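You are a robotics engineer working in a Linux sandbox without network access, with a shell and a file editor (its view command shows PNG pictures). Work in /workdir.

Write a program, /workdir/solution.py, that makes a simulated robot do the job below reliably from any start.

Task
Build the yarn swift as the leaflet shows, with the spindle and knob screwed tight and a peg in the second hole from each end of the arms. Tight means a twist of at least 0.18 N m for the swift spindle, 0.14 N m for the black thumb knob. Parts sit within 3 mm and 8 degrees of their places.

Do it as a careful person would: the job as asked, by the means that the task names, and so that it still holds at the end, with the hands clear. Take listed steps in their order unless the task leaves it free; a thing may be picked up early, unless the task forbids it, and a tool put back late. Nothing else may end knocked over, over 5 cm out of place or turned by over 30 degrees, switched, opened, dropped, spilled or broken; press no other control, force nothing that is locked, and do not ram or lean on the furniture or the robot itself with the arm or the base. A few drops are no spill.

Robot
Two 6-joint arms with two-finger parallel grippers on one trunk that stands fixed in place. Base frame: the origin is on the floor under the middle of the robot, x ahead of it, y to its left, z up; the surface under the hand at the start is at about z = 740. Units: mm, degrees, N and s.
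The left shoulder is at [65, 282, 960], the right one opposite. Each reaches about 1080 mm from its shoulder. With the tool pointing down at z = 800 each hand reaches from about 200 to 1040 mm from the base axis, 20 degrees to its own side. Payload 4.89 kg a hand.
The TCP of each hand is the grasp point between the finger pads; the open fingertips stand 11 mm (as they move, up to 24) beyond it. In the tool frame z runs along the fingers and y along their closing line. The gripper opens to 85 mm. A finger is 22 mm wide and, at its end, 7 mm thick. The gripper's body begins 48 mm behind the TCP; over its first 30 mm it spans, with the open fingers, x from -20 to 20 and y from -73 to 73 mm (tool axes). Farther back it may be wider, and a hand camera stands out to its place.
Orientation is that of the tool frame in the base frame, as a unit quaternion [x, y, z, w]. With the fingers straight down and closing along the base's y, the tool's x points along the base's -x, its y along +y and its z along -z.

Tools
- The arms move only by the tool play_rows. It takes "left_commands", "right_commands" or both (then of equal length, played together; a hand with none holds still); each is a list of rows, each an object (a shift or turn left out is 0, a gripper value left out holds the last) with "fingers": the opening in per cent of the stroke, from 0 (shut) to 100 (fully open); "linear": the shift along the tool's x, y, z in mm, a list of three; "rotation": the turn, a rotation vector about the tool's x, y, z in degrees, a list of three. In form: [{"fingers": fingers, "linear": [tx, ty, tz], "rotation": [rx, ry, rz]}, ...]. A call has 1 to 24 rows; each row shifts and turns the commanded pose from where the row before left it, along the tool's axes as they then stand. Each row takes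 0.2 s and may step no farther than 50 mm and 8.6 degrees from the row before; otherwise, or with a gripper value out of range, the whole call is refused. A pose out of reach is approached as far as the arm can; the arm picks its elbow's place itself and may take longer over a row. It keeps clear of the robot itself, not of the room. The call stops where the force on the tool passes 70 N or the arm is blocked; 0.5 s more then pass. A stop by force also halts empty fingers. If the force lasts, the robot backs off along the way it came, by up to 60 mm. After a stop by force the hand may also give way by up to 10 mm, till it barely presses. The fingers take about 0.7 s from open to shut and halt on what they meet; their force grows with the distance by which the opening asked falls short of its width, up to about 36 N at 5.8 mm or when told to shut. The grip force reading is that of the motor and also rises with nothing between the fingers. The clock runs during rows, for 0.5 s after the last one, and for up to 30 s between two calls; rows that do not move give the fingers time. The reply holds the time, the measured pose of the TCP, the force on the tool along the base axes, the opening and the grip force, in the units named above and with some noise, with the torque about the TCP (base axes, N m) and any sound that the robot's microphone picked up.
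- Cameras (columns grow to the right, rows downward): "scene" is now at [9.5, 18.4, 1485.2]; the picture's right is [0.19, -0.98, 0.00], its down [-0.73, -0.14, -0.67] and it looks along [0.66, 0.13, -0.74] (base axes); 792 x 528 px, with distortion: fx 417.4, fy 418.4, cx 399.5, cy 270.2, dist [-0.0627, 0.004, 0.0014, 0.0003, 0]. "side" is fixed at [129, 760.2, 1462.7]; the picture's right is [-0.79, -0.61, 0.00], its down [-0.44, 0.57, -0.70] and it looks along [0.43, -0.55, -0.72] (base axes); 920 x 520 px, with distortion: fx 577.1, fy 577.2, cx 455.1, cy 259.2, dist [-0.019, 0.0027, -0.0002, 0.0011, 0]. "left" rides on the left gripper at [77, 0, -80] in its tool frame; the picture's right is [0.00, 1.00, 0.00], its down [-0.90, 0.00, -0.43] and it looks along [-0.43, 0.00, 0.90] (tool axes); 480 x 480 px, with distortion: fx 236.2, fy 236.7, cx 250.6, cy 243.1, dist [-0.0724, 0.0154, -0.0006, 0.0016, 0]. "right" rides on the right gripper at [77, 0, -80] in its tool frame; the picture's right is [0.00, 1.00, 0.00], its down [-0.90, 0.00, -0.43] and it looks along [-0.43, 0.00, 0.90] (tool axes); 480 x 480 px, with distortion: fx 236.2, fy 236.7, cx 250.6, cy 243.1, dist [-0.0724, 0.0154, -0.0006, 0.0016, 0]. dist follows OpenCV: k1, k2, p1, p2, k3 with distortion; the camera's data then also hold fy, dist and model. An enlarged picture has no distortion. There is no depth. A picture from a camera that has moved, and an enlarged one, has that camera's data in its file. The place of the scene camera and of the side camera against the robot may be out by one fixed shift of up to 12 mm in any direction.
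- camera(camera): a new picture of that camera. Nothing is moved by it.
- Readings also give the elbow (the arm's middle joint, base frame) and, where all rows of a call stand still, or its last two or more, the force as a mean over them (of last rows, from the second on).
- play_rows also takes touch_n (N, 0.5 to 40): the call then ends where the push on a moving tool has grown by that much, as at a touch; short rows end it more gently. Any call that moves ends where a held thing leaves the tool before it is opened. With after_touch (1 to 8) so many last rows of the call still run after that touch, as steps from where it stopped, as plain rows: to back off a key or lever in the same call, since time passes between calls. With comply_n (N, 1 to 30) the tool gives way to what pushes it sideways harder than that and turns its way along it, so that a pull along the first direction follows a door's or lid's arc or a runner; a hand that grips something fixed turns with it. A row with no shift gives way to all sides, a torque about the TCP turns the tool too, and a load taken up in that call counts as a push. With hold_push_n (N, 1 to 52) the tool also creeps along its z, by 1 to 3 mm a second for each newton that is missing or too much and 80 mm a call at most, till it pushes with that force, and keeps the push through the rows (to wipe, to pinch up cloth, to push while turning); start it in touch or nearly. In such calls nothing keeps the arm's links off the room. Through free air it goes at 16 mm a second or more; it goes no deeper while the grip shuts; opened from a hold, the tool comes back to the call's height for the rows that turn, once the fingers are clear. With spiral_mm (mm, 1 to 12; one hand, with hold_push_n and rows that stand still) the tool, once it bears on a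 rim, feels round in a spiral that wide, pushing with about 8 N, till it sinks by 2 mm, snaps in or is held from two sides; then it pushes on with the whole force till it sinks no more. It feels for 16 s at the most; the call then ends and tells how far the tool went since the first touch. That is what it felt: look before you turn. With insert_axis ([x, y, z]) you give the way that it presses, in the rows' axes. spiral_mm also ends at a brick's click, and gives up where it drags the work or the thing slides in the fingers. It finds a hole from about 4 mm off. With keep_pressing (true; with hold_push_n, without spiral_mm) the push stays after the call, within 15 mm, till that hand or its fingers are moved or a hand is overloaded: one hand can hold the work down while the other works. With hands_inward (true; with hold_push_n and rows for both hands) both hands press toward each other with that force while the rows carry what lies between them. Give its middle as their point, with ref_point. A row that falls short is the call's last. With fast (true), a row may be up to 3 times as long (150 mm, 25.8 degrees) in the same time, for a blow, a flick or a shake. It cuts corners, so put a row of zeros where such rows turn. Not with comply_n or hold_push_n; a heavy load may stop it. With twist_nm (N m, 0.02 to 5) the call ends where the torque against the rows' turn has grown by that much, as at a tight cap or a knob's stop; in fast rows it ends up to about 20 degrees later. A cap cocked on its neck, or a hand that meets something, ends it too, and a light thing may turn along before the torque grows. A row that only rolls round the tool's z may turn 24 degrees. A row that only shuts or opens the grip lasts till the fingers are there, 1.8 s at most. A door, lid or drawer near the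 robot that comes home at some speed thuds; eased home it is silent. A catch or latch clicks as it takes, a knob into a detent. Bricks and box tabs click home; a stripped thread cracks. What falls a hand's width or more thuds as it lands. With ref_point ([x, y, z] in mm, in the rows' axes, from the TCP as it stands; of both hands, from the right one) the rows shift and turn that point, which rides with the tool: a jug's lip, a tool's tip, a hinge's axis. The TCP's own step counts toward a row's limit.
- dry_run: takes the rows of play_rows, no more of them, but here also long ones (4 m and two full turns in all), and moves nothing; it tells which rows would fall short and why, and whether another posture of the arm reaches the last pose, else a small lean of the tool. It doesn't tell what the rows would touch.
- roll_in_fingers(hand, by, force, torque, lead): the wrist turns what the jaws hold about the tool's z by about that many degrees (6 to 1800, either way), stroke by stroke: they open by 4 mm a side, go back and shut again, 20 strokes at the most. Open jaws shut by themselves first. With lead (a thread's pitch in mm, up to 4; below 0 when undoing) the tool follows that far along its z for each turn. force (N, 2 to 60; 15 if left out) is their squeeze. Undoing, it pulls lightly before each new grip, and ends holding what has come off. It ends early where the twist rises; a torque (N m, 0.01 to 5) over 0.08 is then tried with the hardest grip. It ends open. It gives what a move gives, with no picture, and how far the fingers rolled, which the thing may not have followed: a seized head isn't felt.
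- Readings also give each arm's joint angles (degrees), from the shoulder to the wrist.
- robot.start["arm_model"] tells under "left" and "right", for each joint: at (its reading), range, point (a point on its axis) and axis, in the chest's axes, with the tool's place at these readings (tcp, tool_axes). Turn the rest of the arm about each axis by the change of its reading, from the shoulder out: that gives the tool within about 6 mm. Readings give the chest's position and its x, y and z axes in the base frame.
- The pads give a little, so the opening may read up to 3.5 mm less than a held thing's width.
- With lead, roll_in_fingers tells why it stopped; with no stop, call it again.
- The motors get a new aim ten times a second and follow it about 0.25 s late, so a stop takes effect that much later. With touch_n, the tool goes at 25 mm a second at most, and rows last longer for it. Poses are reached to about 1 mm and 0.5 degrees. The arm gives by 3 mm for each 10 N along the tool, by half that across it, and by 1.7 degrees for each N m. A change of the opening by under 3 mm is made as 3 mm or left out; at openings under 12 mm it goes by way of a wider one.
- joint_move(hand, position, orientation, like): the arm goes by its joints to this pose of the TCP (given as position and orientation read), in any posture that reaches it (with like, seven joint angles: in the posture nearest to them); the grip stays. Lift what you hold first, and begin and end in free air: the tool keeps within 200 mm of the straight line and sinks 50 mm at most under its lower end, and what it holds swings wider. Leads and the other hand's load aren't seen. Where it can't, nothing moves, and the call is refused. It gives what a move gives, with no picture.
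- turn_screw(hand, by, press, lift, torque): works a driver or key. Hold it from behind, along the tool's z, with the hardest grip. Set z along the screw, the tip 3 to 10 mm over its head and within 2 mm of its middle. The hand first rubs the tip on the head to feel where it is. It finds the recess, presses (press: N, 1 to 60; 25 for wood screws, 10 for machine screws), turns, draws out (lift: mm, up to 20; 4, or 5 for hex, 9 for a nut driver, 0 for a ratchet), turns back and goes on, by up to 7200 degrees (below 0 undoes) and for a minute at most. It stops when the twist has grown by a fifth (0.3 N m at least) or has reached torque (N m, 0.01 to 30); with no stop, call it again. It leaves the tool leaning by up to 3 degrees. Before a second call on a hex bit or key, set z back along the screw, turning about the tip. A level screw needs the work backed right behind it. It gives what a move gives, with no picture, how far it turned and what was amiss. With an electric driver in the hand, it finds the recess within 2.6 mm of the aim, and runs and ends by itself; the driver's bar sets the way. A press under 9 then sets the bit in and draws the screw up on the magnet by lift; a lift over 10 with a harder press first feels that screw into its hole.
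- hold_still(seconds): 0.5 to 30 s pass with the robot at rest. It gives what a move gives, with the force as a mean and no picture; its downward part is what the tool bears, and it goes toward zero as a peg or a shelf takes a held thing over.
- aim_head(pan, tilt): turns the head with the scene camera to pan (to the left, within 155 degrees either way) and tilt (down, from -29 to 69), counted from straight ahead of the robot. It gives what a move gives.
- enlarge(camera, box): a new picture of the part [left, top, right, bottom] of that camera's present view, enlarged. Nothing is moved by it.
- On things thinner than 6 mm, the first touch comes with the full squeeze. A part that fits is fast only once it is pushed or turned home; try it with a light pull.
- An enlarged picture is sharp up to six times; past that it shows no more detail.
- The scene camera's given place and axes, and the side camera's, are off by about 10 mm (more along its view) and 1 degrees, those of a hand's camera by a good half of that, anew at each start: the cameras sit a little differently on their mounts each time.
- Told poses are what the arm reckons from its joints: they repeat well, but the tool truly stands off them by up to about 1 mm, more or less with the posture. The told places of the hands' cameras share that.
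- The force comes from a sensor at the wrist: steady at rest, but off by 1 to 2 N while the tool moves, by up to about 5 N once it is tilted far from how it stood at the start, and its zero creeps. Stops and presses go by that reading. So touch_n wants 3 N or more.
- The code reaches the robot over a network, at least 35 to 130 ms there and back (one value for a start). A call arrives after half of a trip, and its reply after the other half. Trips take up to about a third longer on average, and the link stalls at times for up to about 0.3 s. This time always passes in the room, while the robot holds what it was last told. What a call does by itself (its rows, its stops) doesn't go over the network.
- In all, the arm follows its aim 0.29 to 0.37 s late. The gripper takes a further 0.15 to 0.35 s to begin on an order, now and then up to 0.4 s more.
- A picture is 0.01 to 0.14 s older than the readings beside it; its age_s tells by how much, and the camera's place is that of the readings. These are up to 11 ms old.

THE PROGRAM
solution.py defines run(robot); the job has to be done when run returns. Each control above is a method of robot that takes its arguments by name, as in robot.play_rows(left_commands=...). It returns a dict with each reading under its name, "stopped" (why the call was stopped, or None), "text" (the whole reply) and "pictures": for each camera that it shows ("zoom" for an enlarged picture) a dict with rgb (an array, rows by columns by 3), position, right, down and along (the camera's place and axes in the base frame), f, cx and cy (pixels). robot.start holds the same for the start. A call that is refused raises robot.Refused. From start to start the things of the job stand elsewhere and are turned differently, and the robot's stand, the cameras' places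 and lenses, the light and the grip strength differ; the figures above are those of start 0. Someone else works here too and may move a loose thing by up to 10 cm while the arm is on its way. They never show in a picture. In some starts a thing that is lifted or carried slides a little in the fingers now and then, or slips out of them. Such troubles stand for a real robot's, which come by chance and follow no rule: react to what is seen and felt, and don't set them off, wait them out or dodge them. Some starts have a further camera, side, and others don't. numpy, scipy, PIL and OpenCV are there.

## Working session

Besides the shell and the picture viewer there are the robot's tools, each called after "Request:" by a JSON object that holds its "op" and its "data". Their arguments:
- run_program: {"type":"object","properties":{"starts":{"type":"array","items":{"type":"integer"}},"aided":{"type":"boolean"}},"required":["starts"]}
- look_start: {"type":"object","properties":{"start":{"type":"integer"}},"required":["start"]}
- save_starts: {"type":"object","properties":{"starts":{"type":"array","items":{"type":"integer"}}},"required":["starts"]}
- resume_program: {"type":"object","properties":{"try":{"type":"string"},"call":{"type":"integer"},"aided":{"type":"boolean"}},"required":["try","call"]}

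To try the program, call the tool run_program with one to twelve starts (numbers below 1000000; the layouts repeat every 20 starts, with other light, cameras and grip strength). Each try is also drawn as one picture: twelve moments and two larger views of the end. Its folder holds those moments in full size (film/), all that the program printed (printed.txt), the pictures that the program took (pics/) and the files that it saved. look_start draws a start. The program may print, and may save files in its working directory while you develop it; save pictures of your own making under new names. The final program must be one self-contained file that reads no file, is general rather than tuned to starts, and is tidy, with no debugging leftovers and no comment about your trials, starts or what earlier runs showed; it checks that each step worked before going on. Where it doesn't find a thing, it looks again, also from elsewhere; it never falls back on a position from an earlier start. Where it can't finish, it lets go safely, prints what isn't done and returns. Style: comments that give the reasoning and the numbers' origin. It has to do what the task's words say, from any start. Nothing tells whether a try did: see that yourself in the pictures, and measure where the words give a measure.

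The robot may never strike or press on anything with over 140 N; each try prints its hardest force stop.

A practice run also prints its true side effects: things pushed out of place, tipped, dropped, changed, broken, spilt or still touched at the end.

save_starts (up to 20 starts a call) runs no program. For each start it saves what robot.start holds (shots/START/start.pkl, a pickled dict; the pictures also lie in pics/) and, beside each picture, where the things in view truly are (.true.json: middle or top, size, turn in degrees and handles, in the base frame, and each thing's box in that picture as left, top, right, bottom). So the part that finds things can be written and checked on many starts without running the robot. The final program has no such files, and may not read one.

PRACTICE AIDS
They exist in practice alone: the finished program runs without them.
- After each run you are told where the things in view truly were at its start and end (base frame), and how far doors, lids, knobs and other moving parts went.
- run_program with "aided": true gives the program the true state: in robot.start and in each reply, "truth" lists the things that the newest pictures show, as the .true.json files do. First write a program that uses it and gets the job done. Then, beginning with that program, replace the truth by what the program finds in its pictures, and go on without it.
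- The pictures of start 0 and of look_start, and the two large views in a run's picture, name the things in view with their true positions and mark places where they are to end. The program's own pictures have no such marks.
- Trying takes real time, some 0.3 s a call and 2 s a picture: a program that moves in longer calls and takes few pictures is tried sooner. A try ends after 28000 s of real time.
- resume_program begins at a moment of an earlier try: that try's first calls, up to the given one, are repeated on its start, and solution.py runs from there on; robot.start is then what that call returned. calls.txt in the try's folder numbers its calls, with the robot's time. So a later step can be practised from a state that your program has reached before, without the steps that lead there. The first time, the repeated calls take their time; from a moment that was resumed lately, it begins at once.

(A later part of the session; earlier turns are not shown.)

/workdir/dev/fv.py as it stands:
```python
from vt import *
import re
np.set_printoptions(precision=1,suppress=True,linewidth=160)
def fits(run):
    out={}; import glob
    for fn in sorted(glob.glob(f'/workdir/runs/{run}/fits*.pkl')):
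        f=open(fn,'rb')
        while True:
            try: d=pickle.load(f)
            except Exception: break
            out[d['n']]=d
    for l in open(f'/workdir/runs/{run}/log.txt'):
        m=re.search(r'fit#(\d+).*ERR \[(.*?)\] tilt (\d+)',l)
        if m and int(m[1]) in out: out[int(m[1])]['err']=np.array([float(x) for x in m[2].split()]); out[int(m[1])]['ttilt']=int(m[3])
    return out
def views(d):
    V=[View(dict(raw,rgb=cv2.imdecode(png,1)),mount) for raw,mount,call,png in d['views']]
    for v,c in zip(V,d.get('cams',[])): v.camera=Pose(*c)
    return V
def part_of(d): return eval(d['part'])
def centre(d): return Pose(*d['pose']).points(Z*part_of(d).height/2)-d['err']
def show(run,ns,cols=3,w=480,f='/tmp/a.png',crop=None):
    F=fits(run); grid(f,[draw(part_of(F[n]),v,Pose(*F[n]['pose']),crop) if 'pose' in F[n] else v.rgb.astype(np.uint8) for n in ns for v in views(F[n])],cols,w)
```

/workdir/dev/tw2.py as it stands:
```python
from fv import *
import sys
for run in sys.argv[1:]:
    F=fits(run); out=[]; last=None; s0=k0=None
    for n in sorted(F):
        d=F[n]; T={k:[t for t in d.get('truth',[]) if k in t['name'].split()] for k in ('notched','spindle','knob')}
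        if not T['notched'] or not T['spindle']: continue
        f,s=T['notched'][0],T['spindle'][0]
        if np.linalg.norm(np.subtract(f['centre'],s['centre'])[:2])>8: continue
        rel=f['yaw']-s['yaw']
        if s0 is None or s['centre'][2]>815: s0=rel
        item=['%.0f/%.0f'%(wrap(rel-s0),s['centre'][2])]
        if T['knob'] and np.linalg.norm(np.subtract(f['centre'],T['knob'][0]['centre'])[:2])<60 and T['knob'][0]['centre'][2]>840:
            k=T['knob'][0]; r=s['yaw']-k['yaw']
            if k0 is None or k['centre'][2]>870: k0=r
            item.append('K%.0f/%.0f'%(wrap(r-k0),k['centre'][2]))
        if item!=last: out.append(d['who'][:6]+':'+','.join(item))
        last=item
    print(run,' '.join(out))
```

Request:
{"op": "run_program", "data": {"starts": [61,62,63,64,65,66,67,70,71,73], "aided": true}}

```text
start 61: the program ran to its end; ended at 1285 s after 851 calls; force stops 0; side effects: none; picture: runs/048_start61/film.png
truly, at the start (base frame, mm): notched swift foot middle [605.0, 15.0, 752.0], turned 178.0 degrees; swift cross foot middle [599.0, 310.0, 757.0], turned 174.0 degrees; wooden spacer middle [548.0, -101.0, 757.0], turned -37.0 degrees; nylon bearing ring middle [432.0, -114.0, 750.0], turned -121.0 degrees; brass washer middle [519.0, -264.0, 750.0], turned 104.0 degrees; pale swift arm middle [603.0, 517.0, 755.0], turned -2.0 degrees; dark swift arm middle [600.0, 437.0, 755.0], turned -2.0 degrees; yarn peg middle [710.0, -124.0, 800.0], turned -89.0 degrees; yarn peg middle [710.0, -199.0, 800.0], turned -89.0 degrees; yarn peg middle [711.0, -274.0, 800.0], turned -89.0 degrees; yarn peg middle [631.0, -275.0, 800.0], turned -89.0 degrees; swift spindle middle [630.0, -125.0, 801.0], turned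 -89.0 degrees; black thumb knob middle [440.0, -289.0, 756.0], turned 107.0 degrees; parts board middle [595.0, -200.0, 754.0], turned -89.0 degrees; leaflet middle [929.0, 280.0, 873.0], turned -97.0 degrees; parts board middle [600.0, 437.0, 743.0], turned -92.0 degrees
truly, at the end (base frame, mm): notched swift foot middle [553.0, 100.0, 752.0], turned 128.0 degrees; swift cross foot middle [554.0, 100.0, 752.0], turned -142.0 degrees; wooden spacer middle [553.0, 100.0, 791.0], turned -43.0 degrees; nylon bearing ring middle [553.0, 101.0, 806.0], turned -126.0 degrees; brass washer middle [553.0, 101.0, 833.0], turned 99.0 degrees; pale swift arm middle [553.0, 101.0, 820.0], turned -52.0 degrees; dark swift arm middle [553.0, 101.0, 820.0], turned 38.0 degrees; yarn peg middle [654.0, 180.0, 866.0], turned -89.0 degrees; yarn peg middle [474.0, 202.0, 866.0], turned -89.0 degrees; yarn peg middle [452.0, 22.0, 866.0], turned -89.0 degrees; yarn peg middle [632.0, -1.0, 866.0], turned -89.0 degrees; swift spindle middle [553.0, 100.0, 796.0], turned -118.0 degrees; black thumb knob middle [553.0, 100.0, 849.0], turned -141.0 degrees; parts board middle [600.0, 437.0, 743.0], turned -92.0 degrees; parts board middle [596.0, -200.0, 754.0], turned -89.0 degrees
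462 the spindle is tight at 0.50 N m
961 the thumb knob is tight at 0.32 N m
1274 done: set the four pegs

start 62: the program ran to its end; ended at 1311 s after 871 calls; force stops 0; side effects: none; picture: runs/048_start62/film.png
truly, at the start (base frame, mm): notched swift foot middle [676.0, 159.0, 752.0], turned -84.0 degrees; swift cross foot middle [616.0, 430.0, 758.0], turned -8.0 degrees; wooden spacer middle [613.0, -92.0, 757.0], turned -7.0 degrees; nylon bearing ring middle [498.0, -193.0, 750.0], turned -27.0 degrees; brass washer middle [499.0, -87.0, 750.0], turned -78.0 degrees; pale swift arm middle [638.0, 588.0, 755.0], turned -8.0 degrees; dark swift arm middle [627.0, 509.0, 755.0], turned -8.0 degrees; yarn peg middle [746.0, -54.0, 800.0], turned -83.0 degrees; yarn peg middle [756.0, -128.0, 800.0], turned -83.0 degrees; yarn peg middle [765.0, -202.0, 800.0], turned -83.0 degrees; yarn peg middle [685.0, -212.0, 800.0], turned -83.0 degrees; swift spindle middle [667.0, -63.0, 801.0], turned -83.0 degrees; black thumb knob middle [520.0, -285.0, 754.0], turned -168.0 degrees; parts board middle [641.0, -142.0, 754.0], turned -83.0 degrees; parts board middle [627.0, 509.0, 743.0], turned -98.0 degrees; leaflet middle [969.0, 258.0, 873.0], turned -80.0 degrees
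truly, at the end (base frame, mm): notched swift foot middle [600.0, 169.0, 752.0], turned -49.0 degrees; swift cross foot middle [600.0, 169.0, 752.0], turned 42.0 degrees; wooden spacer middle [600.0, 169.0, 791.0], turned -12.0 degrees; nylon bearing ring middle [600.0, 169.0, 806.0], turned -31.0 degrees; brass washer middle [599.0, 169.0, 833.0], turned -80.0 degrees; pale swift arm middle [599.0, 169.0, 820.0], turned -49.0 degrees; dark swift arm middle [599.0, 169.0, 820.0], turned 41.0 degrees; yarn peg middle [696.0, 253.0, 866.0], turned -33.0 degrees; yarn peg middle [516.0, 266.0, 866.0], turned -80.0 degrees; yarn peg middle [683.0, 72.0, 866.0], turned -82.0 degrees; yarn peg middle [502.0, 85.0, 866.0], turned -82.0 degrees; swift spindle middle [600.0, 169.0, 796.0], turned -103.0 degrees; black thumb knob middle [600.0, 169.0, 849.0], turned 10.0 degrees; parts board middle [627.0, 509.0, 743.0], turned -98.0 degrees
197 the cross foot stopped 10 mm short; trying again
215 the cross foot stopped 16 mm short; trying again
243 the cross foot stopped 11 mm short; trying again
496 the spindle is tight at 0.40 N m
740 the brass washer is no longer where it was seen; starting this step again
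993 the thumb knob is tight at 0.43 N m
1300 done: set the four pegs

start 63: the program ran to its end; ended at 1320 s after 858 calls; force stops 0; side effects: none; picture: runs/048_start63/film.png
truly, at the start (base frame, mm): notched swift foot middle [565.0, 173.0, 752.0], turned -32.0 degrees; swift cross foot middle [531.0, 414.0, 758.0], turned 3.0 degrees; wooden spacer middle [509.0, -174.0, 757.0], turned 109.0 degrees; nylon bearing ring middle [382.0, -31.0, 750.0], turned -104.0 degrees; brass washer middle [399.0, -214.0, 750.0], turned -159.0 degrees; pale swift arm middle [524.0, 574.0, 755.0], turned 3.0 degrees; dark swift arm middle [528.0, 494.0, 755.0], turned 3.0 degrees; yarn peg middle [653.0, -41.0, 800.0], turned -86.0 degrees; yarn peg middle [658.0, -115.0, 800.0], turned -86.0 degrees; yarn peg middle [664.0, -190.0, 800.0], turned -86.0 degrees; yarn peg middle [584.0, -196.0, 800.0], turned -86.0 degrees; swift spindle middle [573.0, -47.0, 801.0], turned -86.0 degrees; black thumb knob middle [433.0, -292.0, 750.0], turned -13.0 degrees; parts board middle [544.0, -124.0, 754.0], turned -86.0 degrees; parts board middle [528.0, 494.0, 743.0], turned -87.0 degrees; leaflet middle [869.0, 239.0, 873.0], turned -89.0 degrees
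truly, at the end (base frame, mm): notched swift foot middle [509.0, 182.0, 752.0], turned -50.0 degrees; swift cross foot middle [509.0, 182.0, 752.0], turned 41.0 degrees; wooden spacer middle [509.0, 182.0, 791.0], turned 101.0 degrees; nylon bearing ring middle [508.0, 182.0, 806.0], turned -112.0 degrees; brass washer middle [508.0, 181.0, 833.0], turned -163.0 degrees; pale swift arm middle [509.0, 181.0, 820.0], turned -50.0 degrees; dark swift arm middle [509.0, 181.0, 820.0], turned 41.0 degrees; yarn peg middle [606.0, 265.0, 866.0], turned -34.0 degrees; yarn peg middle [426.0, 278.0, 866.0], turned -84.0 degrees; yarn peg middle [592.0, 84.0, 866.0], turned -84.0 degrees; yarn peg middle [411.0, 98.0, 866.0], turned -83.0 degrees; swift spindle middle [509.0, 182.0, 796.0], turned -102.0 degrees; black thumb knob middle [509.0, 182.0, 849.0], turned -20.0 degrees; parts board middle [528.0, 494.0, 743.0], turned -87.0 degrees
447 the spindle is tight at 0.38 N m
954 the thumb knob is tight at 0.33 N m
1308 done: set the four pegs

start 64: the program ran to its end; ended at 1325 s after 841 calls; force stops 0; side effects: none; picture: runs/048_start64/film.png
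truly, at the start (base frame, mm): notched swift foot middle [577.0, 71.0, 752.0], turned -180.0 degrees; swift cross foot middle [508.0, 221.0, 758.0], turned -15.0 degrees; wooden spacer middle [471.0, -400.0, 757.0], turned 170.0 degrees; nylon bearing ring middle [390.0, -301.0, 750.0], turned 23.0 degrees; brass washer middle [517.0, -267.0, 750.0], turned 63.0 degrees; pale swift arm middle [549.0, 375.0, 755.0], turned -15.0 degrees; dark swift arm middle [529.0, 298.0, 755.0], turned -15.0 degrees; yarn peg middle [651.0, -277.0, 800.0], turned -99.0 degrees; yarn peg middle [639.0, -351.0, 800.0], turned -99.0 degrees; yarn peg middle [626.0, -425.0, 800.0], turned -99.0 degrees; yarn peg middle [547.0, -412.0, 800.0], turned -99.0 degrees; swift spindle middle [572.0, -264.0, 801.0], turned -99.0 degrees; black thumb knob middle [389.0, -401.0, 756.0], turned -137.0 degrees; leaflet middle [865.0, 72.0, 873.0], turned -83.0 degrees; parts board middle [529.0, 298.0, 743.0], turned -105.0 degrees; parts board middle [525.0, -332.0, 754.0], turned -99.0 degrees
truly, at the end (base frame, mm): notched swift foot middle [575.0, -19.0, 752.0], turned -142.0 degrees; swift cross foot middle [575.0, -19.0, 752.0], turned -51.0 degrees; wooden spacer middle [575.0, -19.0, 791.0], turned 163.0 degrees; nylon bearing ring middle [575.0, -19.0, 806.0], turned 20.0 degrees; brass washer middle [575.0, -19.0, 833.0], turned 61.0 degrees; pale swift arm middle [575.0, -19.0, 820.0], turned 36.0 degrees; dark swift arm middle [575.0, -19.0, 820.0], turned -53.0 degrees; yarn peg middle [678.0, 56.0, 866.0], turned -101.0 degrees; yarn peg middle [497.0, 83.0, 866.0], turned -101.0 degrees; yarn peg middle [471.0, -95.0, 866.0], turned -103.0 degrees; yarn peg middle [652.0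, -121.0, 866.0], turned -101.0 degrees; swift spindle middle [575.0, -19.0, 796.0], turned -122.0 degrees; black thumb knob middle [575.0, -19.0, 849.0], turned -23.0 degrees; parts board middle [525.0, -332.0, 754.0], turned -99.0 degrees; parts board middle [529.0, 298.0, 743.0], turned -105.0 degrees
463 the spindle is tight at 0.31 N m
657 the dark arm slipped out of the fingers; starting this step again
1008 the thumb knob is tight at 0.39 N m
1313 done: set the four pegs

start 65: the program ran to its end; ended at 1339 s after 893 calls; force stops 0; side effects: none; picture: runs/048_start65/film.png
truly, at the start (base frame, mm): notched swift foot middle [617.0, 134.0, 752.0], turned 81.0 degrees; swift cross foot middle [595.0, 360.0, 758.0], turned 0.0 degrees; wooden spacer middle [532.0, -150.0, 757.0], turned 73.0 degrees; nylon bearing ring middle [460.0, -70.0, 750.0], turned -19.0 degrees; brass washer middle [689.0, -334.0, 744.0], turned 40.0 degrees; pale swift arm middle [595.0, 520.0, 755.0], turned 0.0 degrees; dark swift arm middle [595.0, 440.0, 755.0], turned 0.0 degrees; yarn peg middle [704.0, -96.0, 800.0], turned -85.0 degrees; yarn peg middle [710.0, -171.0, 800.0], turned -85.0 degrees; yarn peg middle [716.0, -246.0, 800.0], turned -85.0 degrees; yarn peg middle [636.0, -252.0, 800.0], turned -85.0 degrees; swift spindle middle [624.0, -103.0, 801.0], turned -85.0 degrees; black thumb knob middle [484.0, -275.0, 756.0], turned 170.0 degrees; parts board middle [595.0, -180.0, 754.0], turned -85.0 degrees; parts board middle [595.0, 440.0, 743.0], turned -90.0 degrees; leaflet middle [911.0, 191.0, 873.0], turned -91.0 degrees
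truly, at the end (base frame, mm): notched swift foot middle [557.0, 130.0, 752.0], turned 37.0 degrees; swift cross foot middle [557.0, 130.0, 752.0], turned -52.0 degrees; wooden spacer middle [557.0, 129.0, 791.0], turned 59.0 degrees; nylon bearing ring middle [556.0, 130.0, 806.0], turned 39.0 degrees; brass washer middle [556.0, 130.0, 833.0], turned 49.0 degrees; pale swift arm middle [557.0, 129.0, 820.0], turned 35.0 degrees; dark swift arm middle [557.0, 129.0, 820.0], turned -54.0 degrees; yarn peg middle [662.0, 204.0, 866.0], turned -84.0 degrees; yarn peg middle [481.0, 233.0, 866.0], turned -85.0 degrees; yarn peg middle [452.0, 55.0, 866.0], turned -84.0 degrees; yarn peg middle [632.0, 26.0, 866.0], turned -84.0 degrees; swift spindle middle [557.0, 130.0, 796.0], turned -107.0 degrees; black thumb knob middle [557.0, 130.0, 849.0], turned -80.0 degrees; parts board middle [595.0, 440.0, 743.0], turned -90.0 degrees; parts board middle [595.0, -180.0, 754.0], turned -85.0 degrees
211 the cross foot stopped 10 mm short; trying again
227 the cross foot stopped 12 mm short; trying again
254 the cross foot stopped 12 mm short; trying again
266 the cross foot stopped 22 mm short; trying again
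558 the spindle is tight at 0.52 N m
573 the spacer is no longer where it was seen; starting this step again
1067 the thumb knob is tight at 0.42 N m
1328 done: set the four pegs

start 66: the program ran to its end; ended at 1259 s after 858 calls; force stops 0; side effects: none; picture: runs/048_start66/film.png
truly, at the start (base frame, mm): notched swift foot middle [572.0, 147.0, 752.0], turned -23.0 degrees; swift cross foot middle [546.0, 298.0, 758.0], turned -16.0 degrees; wooden spacer middle [426.0, -376.0, 751.0], turned 88.0 degrees; nylon bearing ring middle [525.0, -214.0, 750.0], turned -39.0 degrees; brass washer middle [435.0, -173.0, 750.0], turned 90.0 degrees; pale swift arm middle [552.0, 484.0, 755.0], turned -10.0 degrees; dark swift arm middle [589.0, 384.0, 755.0], turned -1.0 degrees; yarn peg middle [702.0, -159.0, 800.0], turned -88.0 degrees; yarn peg middle [704.0, -234.0, 800.0], turned -88.0 degrees; yarn peg middle [707.0, -309.0, 800.0], turned -88.0 degrees; yarn peg middle [627.0, -312.0, 800.0], turned -88.0 degrees; swift spindle middle [622.0, -162.0, 801.0], turned -88.0 degrees; black thumb knob middle [434.0, -272.0, 756.0], turned 49.0 degrees; parts board middle [589.0, -238.0, 754.0], turned -88.0 degrees; parts board middle [589.0, 384.0, 743.0], turned -91.0 degrees
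truly, at the end (base frame, mm): notched swift foot middle [554.0, 62.0, 752.0], turned -47.0 degrees; swift cross foot middle [553.0, 62.0, 752.0], turned 43.0 degrees; wooden spacer middle [554.0, 62.0, 791.0], turned 65.0 degrees; nylon bearing ring middle [554.0, 63.0, 806.0], turned -42.0 degrees; brass washer middle [554.0, 63.0, 833.0], turned 86.0 degrees; pale swift arm middle [554.0, 63.0, 820.0], turned -49.0 degrees; dark swift arm middle [554.0, 63.0, 820.0], turned 41.0 degrees; yarn peg middle [650.0, 147.0, 866.0], turned -88.0 degrees; yarn peg middle [457.0, -21.0, 866.0], turned -87.0 degrees; yarn peg middle [639.0, -33.0, 866.0], turned -86.0 degrees; yarn peg middle [469.0, 159.0, 866.0], turned -88.0 degrees; swift spindle middle [554.0, 62.0, 796.0], turned -107.0 degrees; black thumb knob middle [554.0, 62.0, 849.0], turned 166.0 degrees; parts board middle [589.0, 385.0, 743.0], turned -91.0 degrees; parts board middle [589.0, -238.0, 754.0], turned -88.0 degrees
437 the spindle is tight at 0.61 N m
931 the thumb knob is tight at 0.46 N m
1248 done: set the four pegs

start 67: the program ran to its end; ended at 1479 s after 901 calls; force stops 0; side effects: none; picture: runs/048_start67/film.png
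truly, at the start (base frame, mm): notched swift foot middle [604.0, -18.0, 752.0], turned -140.0 degrees; swift cross foot middle [595.0, 210.0, 758.0], turned 0.0 degrees; wooden spacer middle [491.0, -452.0, 757.0], turned 75.0 degrees; nylon bearing ring middle [424.0, -282.0, 748.0], turned -79.0 degrees; brass washer middle [426.0, -409.0, 747.0], turned -52.0 degrees; pale swift arm middle [551.0, 390.0, 755.0], turned 173.0 degrees; dark swift arm middle [595.0, 290.0, 755.0], turned 0.0 degrees; yarn peg middle [710.0, -275.0, 800.0], turned -90.0 degrees; yarn peg middle [710.0, -350.0, 800.0], turned -90.0 degrees; yarn peg middle [710.0, -425.0, 800.0], turned -90.0 degrees; yarn peg middle [630.0, -425.0, 800.0], turned -90.0 degrees; swift spindle middle [630.0, -275.0, 801.0], turned -90.0 degrees; black thumb knob middle [616.0, -381.0, 756.0], turned -156.0 degrees; parts board middle [595.0, -350.0, 754.0], turned -90.0 degrees; parts board middle [595.0, 290.0, 743.0], turned -90.0 degrees; leaflet middle [930.0, 52.0, 873.0], turned -81.0 degrees
truly, at the end (base frame, mm): notched swift foot middle [553.0, -7.0, 752.0], turned -136.0 degrees; swift cross foot middle [553.0, -6.0, 752.0], turned -46.0 degrees; wooden spacer middle [552.0, -7.0, 791.0], turned 65.0 degrees; nylon bearing ring middle [552.0, -7.0, 806.0], turned -82.0 degrees; brass washer middle [553.0, -7.0, 833.0], turned -12.0 degrees; pale swift arm middle [552.0, -7.0, 820.0], turned -138.0 degrees; dark swift arm middle [552.0, -7.0, 820.0], turned -47.0 degrees; yarn peg middle [648.0, 79.0, 866.0], turned -90.0 degrees; yarn peg middle [465.0, 87.0, 866.0], turned -90.0 degrees; yarn peg middle [640.0, -100.0, 866.0], turned -90.0 degrees; yarn peg middle [458.0, -92.0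, 866.0], turned -90.0 degrees; swift spindle middle [553.0, -7.0, 796.0], turned -104.0 degrees; black thumb knob middle [553.0, -7.0, 849.0], turned -35.0 degrees; parts board middle [595.0, -350.0, 754.0], turned -90.0 degrees; parts board middle [595.0, 290.0, 743.0], turned -90.0 degrees
476 the spindle is tight at 0.37 N m
731 the right arm cannot reach its pose; starting this step again
1122 the thumb knob is tight at 0.33 N m
1467 done: set the four pegs

start 70: the program ran to its end; ended at 1342 s after 821 calls; force stops 0; side effects: none; picture: runs/048_start70/film.png
truly, at the start (base frame, mm): notched swift foot middle [779.0, -112.0, 752.0], turned 23.0 degrees; swift cross foot middle [773.0, 190.0, 756.0], turned 5.0 degrees; wooden spacer middle [704.0, -251.0, 757.0], turned -139.0 degrees; nylon bearing ring middle [707.0, -320.0, 750.0], turned 77.0 degrees; brass washer middle [650.0, -477.0, 748.0], turned 163.0 degrees; pale swift arm middle [720.0, 391.0, 755.0], turned 6.0 degrees; dark swift arm middle [729.0, 312.0, 755.0], turned 6.0 degrees; yarn peg middle [860.0, -275.0, 800.0], turned -90.0 degrees; yarn peg middle [860.0, -350.0, 800.0], turned -90.0 degrees; yarn peg middle [860.0, -425.0, 800.0], turned -90.0 degrees; yarn peg middle [780.0, -425.0, 800.0], turned -90.0 degrees; swift spindle middle [780.0, -275.0, 801.0], turned -90.0 degrees; black thumb knob middle [579.0, -447.0, 754.0], turned 137.0 degrees; parts board middle [745.0, -350.0, 754.0], turned -90.0 degrees; parts board middle [729.0, 312.0, 743.0], turned -84.0 degrees
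truly, at the end (base frame, mm): notched swift foot middle [702.0, -5.0, 752.0], turned 43.0 degrees; swift cross foot middle [702.0, -4.0, 752.0], turned -47.0 degrees; wooden spacer middle [702.0, -4.0, 791.0], turned -144.0 degrees; nylon bearing ring middle [702.0, -5.0, 806.0], turned 74.0 degrees; brass washer middle [702.0, -5.0, 833.0], turned 71.0 degrees; pale swift arm middle [702.0, -5.0, 820.0], turned 42.0 degrees; dark swift arm middle [702.0, -5.0, 820.0], turned -47.0 degrees; yarn peg middle [798.0, 81.0, 866.0], turned -56.0 degrees; yarn peg middle [615.0, 89.0, 866.0], turned -90.0 degrees; yarn peg middle [607.0, -91.0, 866.0], turned -90.0 degrees; yarn peg middle [791.0, -97.0, 866.0], turned -89.0 degrees; swift spindle middle [702.0, -5.0, 796.0], turned -104.0 degrees; black thumb knob middle [702.0, -5.0, 849.0], turned -108.0 degrees; parts board middle [745.0, -350.0, 754.0], turned -90.0 degrees; parts board middle [729.0, 312.0, 743.0], turned -84.0 degrees
540 the spindle is tight at 0.39 N m
1030 the thumb knob is tight at 0.32 N m
1330 done: set the four pegs

start 71: the program ran to its end; ended at 1323 s after 852 calls; force stops 0; side effects: none; picture: runs/048_start71/film.png
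truly, at the start (base frame, mm): notched swift foot middle [726.0, 231.0, 752.0], turned -4.0 degrees; swift cross foot middle [759.0, 365.0, 757.0], turned 157.0 degrees; wooden spacer middle [596.0, -125.0, 757.0], turned -164.0 degrees; nylon bearing ring middle [592.0, -63.0, 750.0], turned -12.0 degrees; brass washer middle [593.0, -282.0, 744.0], turned 98.0 degrees; pale swift arm middle [760.0, 623.0, 753.0], turned 6.0 degrees; dark swift arm middle [745.0, 490.0, 755.0], turned 0.0 degrees; yarn peg middle [849.0, -63.0, 800.0], turned -97.0 degrees; yarn peg middle [839.0, -138.0, 800.0], turned -97.0 degrees; yarn peg middle [830.0, -212.0, 800.0], turned -97.0 degrees; yarn peg middle [751.0, -202.0, 800.0], turned -97.0 degrees; swift spindle middle [769.0, -53.0, 801.0], turned -97.0 degrees; black thumb knob middle [608.0, -211.0, 756.0], turned -3.0 degrees; parts board middle [745.0, 490.0, 743.0], turned -90.0 degrees; parts board middle [725.0, -123.0, 754.0], turned -97.0 degrees; leaflet middle [1052.0, 289.0, 873.0], turned -87.0 degrees
truly, at the end (base frame, mm): notched swift foot middle [671.0, 135.0, 752.0], turned -46.0 degrees; swift cross foot middle [671.0, 135.0, 752.0], turned -136.0 degrees; wooden spacer middle [672.0, 136.0, 791.0], turned -165.0 degrees; nylon bearing ring middle [670.0, 136.0, 806.0], turned -13.0 degrees; brass washer middle [671.0, 135.0, 833.0], turned 98.0 degrees; pale swift arm middle [671.0, 136.0, 820.0], turned -47.0 degrees; dark swift arm middle [671.0, 136.0, 820.0], turned 44.0 degrees; yarn peg middle [764.0, 224.0, 866.0], turned -59.0 degrees; yarn peg middle [583.0, 229.0, 866.0], turned -100.0 degrees; yarn peg middle [759.0, 42.0, 866.0], turned -101.0 degrees; yarn peg middle [579.0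, 47.0, 866.0], turned -100.0 degrees; swift spindle middle [671.0, 135.0, 796.0], turned -118.0 degrees; black thumb knob middle [671.0, 135.0, 849.0], turned 115.0 degrees; parts board middle [745.0, 490.0, 743.0], turned -90.0 degrees
472 the spindle is tight at 0.52 N m
952 the thumb knob is tight at 0.32 N m
1205 the peg catches in its hole; trying again
1312 done: set the four pegs

start 73: the program ran to its end; ended at 1454 s after 903 calls; force stops 0; side effects: none; picture: runs/048_start73/film.png
truly, at the start (base frame, mm): notched swift foot middle [669.0, -61.0, 752.0], turned 96.0 degrees; swift cross foot middle [589.0, 188.0, 758.0], turned 11.0 degrees; wooden spacer middle [612.0, -389.0, 757.0], turned 164.0 degrees; nylon bearing ring middle [482.0, -320.0, 749.0], turned 122.0 degrees; brass washer middle [576.0, -217.0, 744.0], turned -101.0 degrees; pale swift arm middle [675.0, 424.0, 753.0], turned 2.0 degrees; dark swift arm middle [626.0, 291.0, 755.0], turned -2.0 degrees; yarn peg middle [760.0, -275.0, 800.0], turned -90.0 degrees; yarn peg middle [760.0, -350.0, 800.0], turned -90.0 degrees; yarn peg middle [760.0, -425.0, 800.0], turned -90.0 degrees; yarn peg middle [680.0, -425.0, 800.0], turned -90.0 degrees; swift spindle middle [680.0, -275.0, 801.0], turned -90.0 degrees; black thumb knob middle [538.0, -456.0, 756.0], turned 39.0 degrees; parts board middle [645.0, -350.0, 754.0], turned -90.0 degrees; parts board middle [626.0, 291.0, 743.0], turned -92.0 degrees
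truly, at the end (base frame, mm): notched swift foot middle [601.0, -34.0, 752.0], turned 130.0 degrees; swift cross foot middle [601.0, -34.0, 752.0], turned 41.0 degrees; wooden spacer middle [601.0, -33.0, 791.0], turned 157.0 degrees; nylon bearing ring middle [600.0, -34.0, 806.0], turned 115.0 degrees; brass washer middle [601.0, -34.0, 833.0], turned -15.0 degrees; pale swift arm middle [601.0, -34.0, 820.0], turned -50.0 degrees; dark swift arm middle [600.0, -34.0, 820.0], turned 39.0 degrees; yarn peg middle [700.0, 48.0, 866.0], turned -89.0 degrees; yarn peg middle [518.0, 65.0, 866.0], turned -89.0 degrees; yarn peg middle [684.0, -132.0, 866.0], turned -90.0 degrees; yarn peg middle [501.0, -114.0, 866.0], turned -90.0 degrees; swift spindle middle [601.0, -34.0, 796.0], turned -107.0 degrees; black thumb knob middle [601.0, -34.0, 849.0], turned 151.0 degrees; parts board middle [645.0, -350.0, 754.0], turned -90.0 degrees; parts board middle [626.0, 291.0, 743.0], turned -92.0 degrees
486 the spindle is tight at 0.44 N m
1027 the thumb knob is tight at 0.32 N m
1442 done: set the four pegs
```

```bash
cd /workdir; cp -r src src_v7; grep -h REFUSED runs/048*/log.txt | cut -c1-150 | head; grep -h "land off" runs/048*/log.txt | awk '{print $NF}' | sort -n | uniq -c | tr '\n' ';'; echo; for f in runs/048*/log.txt; do grep -h "  twist" $f | awk '{printf "%s ",$4}'; echo; done; cd dev; python3 tw2.py $(ls ../runs | grep ^048) | sed 's/<genex://g; s/measur://g; s/watch://g' | cut -c1-420
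```

```text
     40 2;      3 3;     13 4;      7 5;      4 6;      2 7;      8 8;      4 9;      4 10;      3 11;      4 12;      1 13;      5 14;      1 15;      1 16;      2 17;      1 18;      2 19;      1 20;      1 22;      2 23;      1 24;      2 25;      1 26;      1 28;      1 30;      1 31;      1 35;      1 37;      1 39;      1 41;      8 42;
0.50 0.32 
0.40 0.43 
0.38 0.33 
0.31 0.39 
0.52 0.42 
0.61 0.46 
0.37 0.33 
0.39 0.32 
0.52 0.32 
0.44 0.32 
048_start61 0/888 aim:0/842 is_sea:120/802 check:-8/796 is_sea:20/796 20/796,K0/886 is_sea:20/796,K-118/856 check:20/796,K-21/849 follow:21/796,K2/849
048_start62 0/887 aim:0/843 is_sea:120/802 check:-7/796 is_sea:12/796 12/796,K0/884 is_sea:12/796,K-122/856 check:11/796,K-23/849 follow:16/796,K-1/849
048_start63 0/887 aim:0/844 is_sea:118/802 check:-8/796 is_sea:5/796 5/796,K0/883 is_sea:5/796,K-120/856 check:5/796,K98/849 follow:11/796,K120/849
048_start64 0/887 aim:0/844 is_sea:121/802 check:-5/796 is_sea:8/796 8/796,K0/885 is_sea:8/796,K-120/856 check:8/796,K-20/849 follow:15/796,K-1/849
048_start65 0/888 aim:0/843 is_sea:118/802 check:-7/796 is_sea:6/796 6/796,K0/885 is_sea:6/796,K-119/856 check:6/796,K-19/849 follow:15/796,K1/849
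048_start66 0/887 aim:0/843 is_sea:120/802 check:-6/796 is_sea:15/796 15/796,K0/883 is_sea:15/796,K-120/856 check:15/796,K-22/849 follow:17/796,K0/849
048_start67 0/890 aim:0/843 is_sea:120/802 check:-7/796 is_sea:3/796 3/796,K0/885 is_sea:3/796,K-121/856 check:4/796,K-18/849 follow:13/796,K8/849
048_start70 0/888 aim:0/844 is_sea:120/802 check:-7/796 is_sea:7/796 7/796,K0/886 check:7/796,K0/887 is_sea:8/796,K-121/856 check:8/796,K-23/849 follow:12/796,K0/849
048_start71 0/889 aim:0/843 is_sea:121/802 check:-4/796 is_sea:18/796 18/796,K0/883 is_sea:18/796,K-120/856 check:18/796,K-19/849 follow:19/796,K1/849
048_start73 0/887 aim:0/843 is_sea:120/802 check:-8/796 is_sea:5/796 5/796,K0/887 is_sea:5/796,K-120/856 check:0/796,K-14/849 follow:11/796,K0/849
```

```bash
cd /workdir && python3 dev/pg.py 048 | sed 's/q .*off(out,t)//' | cut -c1-100; L=$(grep -n "done: lay" runs/048_start65/log.txt | cut -d: -f1); sed -n "$((L-3)),$((L+52))p" runs/048_start65/log.txt | grep -v spot | cut -c1-170
```

```text
048.61 hd   38   0.0, 0.2  0.1, 0.2  0.0, 0.2 sag 0.1 0.1 0.2 0.2 
048.61 hd  128   0.5, 0.3  0.3, 0.1  0.2, 0.1 sag -0.0 -0.0 -0.0 -0.0 
048.61 hd  -52  -0.0,-0.2 -0.2,-0.3  0.2,-0.1 sag 0.1 0.1 0.1 -0.1 
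048.61 hd -142  -0.1, 0.1  0.0, 0.0  0.2, 0.1 sag -0.1 -0.1 -0.1 -0.1 
048.62 hd   41  -0.1, 0.2 -0.2, 0.1 -0.2, 0.1 sag 0.0 0.0 -0.0 -0.0 
048.62 hd  130   0.1,-0.1  0.0,-0.1 -0.2,-0.4 sag -0.0 -0.0 -0.0 -0.1 
048.62 hd  -49  -0.1, 0.3 -0.1, 0.3 -0.1, 0.2 sag 0.0 -0.0 0.0 0.0 
048.62 hd -139   0.0, 0.2  0.1, 0.1  0.0, 0.4 sag -0.0 0.0 0.1 -0.0 
048.63 hd   40   0.1, 0.3  0.1, 0.3  0.1, 0.3 sag 0.0 0.0 0.0 -0.0 
048.63 hd  130  -0.5, 0.3 -0.7, 0.1 -0.6, 0.2 sag -0.1 -0.1 -0.1 -0.2 
048.63 hd  -50   0.1, 0.1  0.0, 0.0 -0.1,-0.0 sag 0.0 0.0 -0.0 0.0 
048.63 hd -139   0.3, 0.1  0.3, 0.1  0.3, 0.0 sag 0.0 -0.0 -0.1 -0.1 
048.64 hd   36  -0.1,-0.0 -0.1,-0.1 -0.1,-0.0 sag -0.0 0.0 -0.0 -0.0 
048.64 hd  127   0.1, 0.0  0.1, 0.3  0.0, 0.2 sag -0.0 -0.0 -0.0 -0.0 
048.64 hd  -52  -0.1, 0.0 -0.1,-0.0 -0.1,-0.1 sag -0.0 -0.0 -0.1 -0.0 
048.64 hd -144   0.1,-0.1  0.0,-0.3  0.1,-0.2 sag -0.0 0.0 0.0 0.2 
048.65 hd   35   0.1,-0.1  0.0,-0.1 -0.1,-0.3 sag 0.5 0.6 -0.2 0.2 
048.65 hd  126   0.1,-0.3 -0.1,-0.4 -0.1,-0.3 sag 0.2 0.2 0.1 0.1 
048.65 hd  -54  -0.1,-0.1  0.0,-0.1 -0.2,-0.1 sag -0.1 -0.1 -0.1 -0.1 
048.65 hd -145  -0.0,-0.2  0.4,-0.3 -0.0,-0.2 sag 0.0 0.0 0.0 -0.0 
048.66 hd   41  -0.1, 0.6 -0.4, 0.5 -0.3, 0.8 sag 0.0 0.1 0.1 0.3 
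048.66 hd  131   0.1, 0.0  0.1, 0.1 -0.0, 0.3 sag -0.1 -0.0 -0.1 -0.0 
048.66 hd  -48   0.0,-0.2  0.1, 0.0  0.1, 0.0 sag -0.1 -0.0 -0.1 -0.0 
048.66 hd -139  -0.1,-0.1  0.0,-0.1 -0.1,-0.0 sag -0.0 -0.0 -0.0 -0.0 
048.67 hd   42   0.1, 0.3  0.2, 0.5  0.1, 0.3 sag 0.3 0.2 0.3 0.2 
048.67 hd  133  -0.1,-0.1 -0.0, 0.1 -0.2, 0.2 sag -0.0 0.0 -0.0 0.0 
048.67 hd  -46  -0.1,-0.3 -0.2,-0.1 -0.1,-0.1 sag 0.0 0.0 0.0 -0.0 
048.67 hd -138  -0.1, 0.0 -0.4,-0.0  0.0,-0.1 sag 0.0 0.0 -0.0 -0.0 
048.70 hd   42  -0.1,-0.0  0.1,-0.2  0.1,-0.2 sag 0.0 0.0 0.0 0.0 
048.70 hd  133  -0.1,-0.1 -0.3,-0.2 -0.1,-0.1 sag 0.0 0.0 -0.0 0.0 
048.70 hd  -46   0.0, 0.2 -0.0, 0.3 -0.1, 0.3 sag 0.0 -0.0 -0.0 -0.0 
048.70 hd -138   0.1, 0.1  0.1, 0.0  0.1, 0.2 sag 0.0 0.1 0.1 0.1 
048.71 hd   44   0.0, 0.1  0.1,-0.1  0.0, 0.0 sag -0.0 0.1 0.0 0.2 
048.71 hd  133  -0.0,-0.3  0.0,-0.3  0.1,-0.3 sag 0.0 0.0 0.0 0.0 
048.71 hd  -46   0.6,-0.1  0.6, 0.2  0.6, 0.2 sag 0.4 1.3  CATCH
048.71 hd  -46   0.0,-0.3 -0.2,-0.2 -0.2,-0.5 sag -0.1 -0.0 -0.1 0.0 
048.71 hd -136  -0.1,-0.2 -0.2,-0.1 -0.1,-0.2 sag 0.0 -0.0 0.0 -0.0 
048.73 hd   39   0.1, 0.2  0.2, 0.2  0.3, 0.4 sag 0.1 0.0 0.0 0.1 
048.73 hd  130  -0.1, 0.2  0.1, 0.2 -0.0, 0.3 sag 0.2 0.0 -0.1 0.1 
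048.73 hd  -50   0.6, 0.4  0.8, 0.1  0.6, 0.2 sag 0.3 0.3 0.1 0.2 
048.73 hd -141  -0.2,-0.3 -0.0,-0.2 -0.1,-0.3 sag 0.0 0.1 0.1 0.1 
 103.2 c63   fit#10 is_seated notched foot q 0.78 [557.8 130.2 740.7] tilt 0.7 yaw 44.9 d [-0.2  0.2 -2.3] | ERR [-0.1 -0.9  0.7] tilt 0 dyaw -0.1
 133.6 c81   mount right [-3.18, 4.35, 1.88, 0.11, -0.27, 0.28] [558.2 130.8 740. ] tilt 0.0 yaw 45.4
 160.2 c97   mount left [3.45, -0.24, 6.94, -0.36, 0.32, 0.07] [558.2 130.7 740. ] tilt 0.0 yaw 44.9
 160.2 c97 >>> done: lay the notched foot
 165.3 c100   survey#11 left [ 594.4  439.  1139.9]
 171.7 c104   fit#12 measure_loose cross foot q 0.78 [595.1 359.7 745.9] tilt 1.5 yaw -0.1 d [-0.1  1.7  2.3] | ERR [ 0.1 -0.6 -0.1] tilt 0 dyaw -0.1
 171.7 c104   grasp left cross foot [595.  359.1 746. ] tilt 0.0 yaw -0.1 tool yaw -0 pitch 0 open 52 room 3.0
 175.7 c107   fit#13 pick cross foot q 0.83 [594.4 359.7 746. ] tilt 0.0 yaw -0.2 d [-0.7  0.6  0. ] | ERR [-0.6 -0.3  0. ] tilt 0 dyaw -0.2
 184.8 c113   shut w 39.9 [630.5 359.6 772.6]
 189.3 c116   fit#14 measure_grip cross foot q 0.71 [596.4 168.7 789.3] tilt 0.2 yaw -45.0 d [0.2 0.1 0.5] | ERR [-0.6  0.7  0.3] tilt 0 dyaw -0.0
 189.3 c116   held [36.   0.2 26.2] axis [ 0.3 -0. ]
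 189.3 c117   fit#15 check notched foot q 0.61 [558.2 130.7 740. ] tilt 0.0 yaw 45.0 d [0. 0. 0.] | ERR [ 0.2 -0.3  0. ] tilt 0 dyaw -0.0
 207.0 c132        land off [-0.15  0.14 -0.48] calls 14
 211.3 c133        l {'touch_n': 5} STOP p [583.4 104.7 776.2] yaw -45.0 F [ 0.2  0.4 -0.9] Tz 0.01 w 39.9
 211.3 c133        lower 748.0 off [-0.3 -0.3  2.4] STOP [ 0.2  0.4 -0.9]
 211.3 c133 >>> the cross foot stopped 10 mm short; trying again
 214.4 c134        lower 778.0 off [-0.  -0.5  0.6]  [-0.1  0.7 -1. ]
 215.9 c136   fit#16 measure_grip cross foot q 0.67 [597.1 169.2 788.6] tilt 0.5 yaw -45.0 d [-0.3 -0.3 -0.3] | ERR [-0.8  0.3  0.6] tilt 0 dyaw 0.0
 215.9 c136   held [36.  -0.2 26.5] axis [ 0.4 -0. ]
 215.9 c137   fit#17 check notched foot q 0.63 [558.4 130.3 740. ] tilt 0.0 yaw 45.0 d [ 0.2 -0.4  0. ] | ERR [0.4 0.3 0. ] tilt 0 dyaw 0.0
 222.8 c142        land off [-0.21  0.05 -0.14] calls 4
 227.2 c143        l {'touch_n': 5} STOP p [585.2 104.1 777.7] yaw -44.4 F [ 0.   0.9 -0.7] Tz 0.00 w 39.9
 227.2 c143        lower 748.0 off [-0.1 -0.1  3.8] STOP [ 0.   0.9 -0.7]
 227.2 c143 >>> the cross foot stopped 12 mm short; trying again
 230.1 c144        lower 778.0 off [ 0.2 -0.  -0.4]  [-0.2  0.5 -1.7]
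 231.8 c146   fit#18 measure_grip cross foot q 0.68 [597.  169.6 789. ] tilt 0.2 yaw -44.8 d [-0.  -0.1  0.4] | ERR [-1.   0.6  0. ] tilt 0 dyaw 0.2
 231.8 c146   held [35.9 -0.3 26.1] axis [ 0.4 -0. ]
 231.8 c147   fit#19 check notched foot q 0.61 [558.4 130.4 740. ] tilt 0.0 yaw 45.0 d [-0.   0.1  0. ] | ERR [0.4 0.4 0. ] tilt 0 dyaw -0.0
 249.5 c162        land off [ 0.04 -0.12 -0.2 ] calls 14
 253.8 c163        l {'touch_n': 5} STOP p [583.5 105.3 777.6] yaw -45.6 F [-0.3  0.2 -1.7] Tz -0.02 w 39.9
 253.8 c163        lower 748.0 off [ 0.5 -0.2  3.8] STOP [-0.3  0.2 -1.7]
 253.8 c163 >>> the cross foot stopped 12 mm short; trying again
 256.7 c164        lower 778.0 off [-0.2  0.1  0. ]  [ 0.1  0.4 -1.7]
 258.2 c166   fit#20 measure_grip cross foot q 0.68 [597.4 169.6 788.3] tilt 0.1 yaw -45.1 d [-0.2 -0.  -0.1] | ERR [-0.6  0.6  0.3] tilt 0 dyaw -0.1
 258.2 c166   held [36.  -0.4 26.3] axis [ 0.2 -0. ]
 258.2 c167   fit#21 check notched foot q 0.60 [557.9 131.1 740. ] tilt 0.0 yaw 44.7 d [-0.4  0.6  0. ] | ERR [-0.1  0.1  0. ] tilt 0 dyaw -0.3
 263.0 c170        land off [-0.13 -0.15 -0.22] calls 2
 265.7 c171        l {'touch_n': 5} STOP p [584.8 105.2 787.4] yaw -44.9 F [-0.1  0.3  0.2] Tz 0.03 w 39.9
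 265.7 c171        lower 748.0 off [-0.2 -0.7 13.6] STOP [-0.1  0.3  0.2]
 265.7 c171 >>> the cross foot stopped 22 mm short; trying again
 267.9 c172        lower 778.0 off [-0.5  0.2 -0.4]  [ 0.   0.8 -1.4]
 269.4 c174   fit#22 measure_grip cross foot q 0.71 [598.  170.2 789.7] tilt 0.5 yaw -44.9 d [0.2 0.1 0.1] | ERR [-0.1  0.1  0.7] tilt 1 dyaw 0.1
 269.4 c174   held [36.  -0.2 26.1] axis [ 0.3 -0. ]
 269.4 c175   fit#23 check notched foot q 0.57 [558.5 131.1 740. ] tilt 0.0 yaw 44.7 d [0.6 0.1 0. ] | ERR [0.5 0.1 0. ] tilt 0 dyaw -0.3
 276.4 c180        land off [0.15 0.02 0.02] calls 4
 280.9 c181        lower 748.0 off [ 0.   0.3 -1. ]  [ 0.3  0.5 -0.9]
 282.4 c182        lower 744.0 off [ 0.1 -0.1 -0.8]  [ 0.3  0.4 -1. ]
 283.8 c183        lower 740.0 off [ 0.5 -0.2  0.6]  [-1.   1.7  2.8]
 290.2 c189   fit#24 is_seated cross foot q 0.76 [557.7 130.1 740.8] tilt 1.4 yaw 134.3 d [-0.8 -1.1 -2.2] | ERR [-0.2  0.3  0.8] tilt 0 dyaw 0.3
 290.2 c189 >>> done: fit the cross foot
```

```bash
cd /workdir && ls dev/*_body.py | tr '\n' ' '; cat dev/t2_body.py 2>/dev/null || cat dev/t1_body.py; grep -n "mount\|yaws\|twist \|check spindle\|is_seated spindle" runs/048_start67/log.txt | cut -c1-170; L=$(grep -n "cannot reach" runs/048_start67/log.txt | cut -d: -f1); sed -n "$((L-6)),$((L+16))p" runs/048_start67/log.txt | grep -v spot | cut -c1-170
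```

```text
dev/p1_body.py dev/p2_body.py dev/p3_body.py dev/p4_body.py dev/p5_body.py dev/p6_body.py dev/p7_body.py dev/p8_body.py dev/p9_body.py dev/q1_body.py dev/q2_body.py dev/q3_body.py dev/s1_body.py dev/t1_body.py dev/t2_body.py def _run(robot):
    b=setup(robot); L,R=b.left,b.right; b.working=R
    c=np.array([603.1,99.1,778.]); foot=upright(at_height(c,740),45.0)
    def both(r):
        L.read(r); R.read(r); return r['stopped']
    def tw(h): return h.torque[2]-T0[h]+np.cross(h.pose.p-c,h.force-F0[h])[2]/1000
    def rel():
        robot.enlarge(camera='right',box=[100,60,400,360]); return int(tru('notched')['yaw']-tru('spindle')['yaw']+73)
    R.open(41); R.go(Pose(at_height(c,ROD_TOP+45),downward(75,-25)))
    lt=backed(foot@Pose(np.array([122,0,5.]),downward(-180)),reach(40)); lt=Pose(lt.p,downward(-135))
    L.open(54); L.go(Pose(at_height(lt.p,1000)+[30,120,0],lt.R)); L.go(lt.shifted(Z*60+[30,60,0])); L.settle(lt.shifted(Z*40)); log('stop',L.go(lt,4.,touch_n=5)); L.shut()
    for pitch,inset,z in ((-25,6.5,778),(30,4,776),(45,6,779),(58,9,781)):
        c[2]=z
        tool=backed(Pose(c,downward(75 if pitch<0 else -90,pitch)),reach(25.2)-inset)
        R.go(Pose(at_height(R.pose.p,ROD_TOP+45),R.pose.R))
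        if pitch==30: R.go(R.pose.shifted(-Y*160)); R.go(Pose(R.pose.p+Z*40,tool.R))
        R.go(Pose(at_height(tool.p,ROD_TOP+45),tool.R)); R.settle(tool.shifted(Z*20)); log('PITCH',pitch,R.go(tool,3.0,touch_n=6))
        both(robot.hold_still(seconds=3)); F0={L:L.force,R:R.force}; T0={L:L.torque[2],R:R.torque[2]}
        def regrip(): R.open(41); R.go(tool); R.shut()
        def loosen():
            for _ in range(4):
                a=rel()
                if a<=-6: break
                regrip(); R.play(R.swing(c,a+10,step=3.))
            log('loose',rel())
        R.shut(); loosen(); regrip(); out=[]
        for k in range(14):
            both(robot.play_rows(right_commands=R.swing(c,-2.5))); out.append('%d,%d'%(100*tw(R),-100*tw(L))+'@%d'%rel())
        log('steps',' '.join(out))
        loosen(); out=[]
        for t in (.15,.25,.3,.35,.4,.5):
            regrip(); y=yaw_of(R.pose); s=both(robot.play_rows(right_commands=R.swing(c,-24,step=1.5),twist_nm=t)); out.append('%.2f:%s%.0f(%d)@%d'%(t,'S' if s else '-',y-yaw_of(R.pose),100*tw(R),rel()))
        log('twist',' '.join(out))
        loosen(); out=[]
        for k in range(3):
            regrip(); both(robot.play_rows(right_commands=R.swing(c,-32,step=8))); out.append('%d,%d'%(100*tw(R),-100*tw(L))+'@%d'%rel())
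        log('fast',' '.join(out)); R.open(41); R.go(tool)
13:  44.1 c27   mount left [3.54, -0.56, -3.67, 0.3, 0.03, -0.41] [604.3 -17.7 741. ] tilt 0.0 yaw 39.9
39: 140.9 c82   mount right [5.6, -2.42, 1.17, -0.21, 0.01, 0.17] [555.2  -9.1 740. ] tilt 0.0 yaw 45.8
40: 168.4 c98   mount left [3.24, 0.41, -3.77, 0.48, 0.12, -0.36] [555.2  -9.5 740. ] tilt 0.0 yaw 45.4
87: 300.1 c179   fit#30 is_seated spindle q 0.63 [554.5  -8.9 747. ] tilt 0.0 yaw 0.0 d [-0.4  0.8 -3.7] | ERR [ 0.5  1.1 -1. ] tilt 0
96: 415.7 c227   fit#31 check spindle q 0.73 [555.   -8.6 742. ] tilt 0.0 yaw 0.0 d [0.5 0.3 0. ] | ERR [1.  0.4 0. ] tilt 0
98: 415.7 c228   yaws [('notched', -135.0), ('pale', 173.0), ('spindle', -83.0), ('knob', -156.0)]
103: 457.0 c251   twist 0.37
104: 475.5 c261   fit#33 is_seated spindle q 0.58 [555.   -8.4 741.6] tilt 0.0 yaw 0.0 d [ 0.   0.2 -3.4] | ERR [ 1.   0.6 -0.4] tilt 0
119: 507.9 c280   fit#38 check spindle q 0.70 [555.2  -8.7 742. ] tilt 0.0 yaw 0.0 d [ 0.2 -0.3  0. ] | ERR [1.2 0.3 0. ] tilt 0
342:1114.1 c624   twist 0.33
344:1118.3 c628   yaws [('notched', -136.0), ('pale', -146.0), ('spindle', -104.0), ('knob', -35.0)]
 718.4 c413   survey#62 right [ 605.3 -348.8 1069.8]
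 724.3 c417   fit#63 measure_loose brass washer q 0.51 [ 428.7 -408.9  742. ] tilt 15.7 yaw -0.2 d [ 0.8  0.9 -0.8] | ERR [ 1.5  0.  -0.7] tilt 17
 724.3 c417   grasp right brass washer [ 428.7 -408.9  742. ] tilt 15.7 yaw -0.2 tool yaw -0 pitch -26 open 40 room 8.0
 728.1 c420   fit#64 pick brass washer q 0.74 [ 429.2 -409.1  742. ] tilt 15.7 yaw -0.2 d [ 0.5 -0.2  0. ] | ERR [ 2.  -0.2 -0.7] tilt 17
 731.4 c423 >>> the right arm cannot reach its pose; starting this step again
 739.4 c428   survey#65 right [ 606.7 -350.  1068.7]
 745.2 c432   fit#66 measure_loose brass washer q 0.58 [ 428.6 -408.9  742.4] tilt 16.3 yaw 0.0 d [0.9 1.  0. ] | ERR [ 1.4  0.  -0.3] tilt 17
 745.2 c432   grasp right brass washer [ 428.6 -408.9  742.4] tilt 16.3 yaw 0.0 tool yaw -39 pitch -2 open 40 room 8.0
 750.4 c435   fit#67 pick brass washer q 0.64 [ 428.7 -409.   742.4] tilt 16.3 yaw 0.0 d [ 0.1 -0.1  0. ] | ERR [ 1.4 -0.  -0.3] tilt 17
 756.9 c439   shut w 23.7 [ 424.2 -412.1  769.3]
 763.4 c442   fit#68 measure_grip brass washer q 0.60 [596.9  -8.1 873.2] tilt 1.6 yaw 40.0 d [ 1.1 -0.2 -1.3] | ERR [ 0.8 -0.1 -1.3] tilt 1
 763.4 c442   held [-1.5 -0.1 28.6] axis [11.1 -0.1]
 763.4 c443   fit#69 check dark arm q 0.70 [552.8  -8.3 811. ] tilt 0.0 yaw 135.0 d [0.5 0.  0. ] | ERR [ 0.8 -0.3  0. ] tilt 0 dyaw 0.0
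 763.4 c444   fit#70 aim rod's tip q 0.38 [552.8  -8.3 850. ] tilt 0.0 yaw 0.0 d [-0.1  0.   0. ] | ERR [ 0.8 -0.3]
 769.2 c447        land off [ 0.24 -0.2  -0.2 ] calls 2
 772.6 c448        lower 841.0 off [-0.6 -0.1  0.7]  [-1.4 -0.5 -0.1]
 773.7 c449        lower 833.0 off [-0.1  0.1  0.3]  [ 0.1 -0.3 -0.5]
 775.3 c450        lower 829.0 off [-0.1  0.   0.3]  [-0.6 -0.8  0.2]
```

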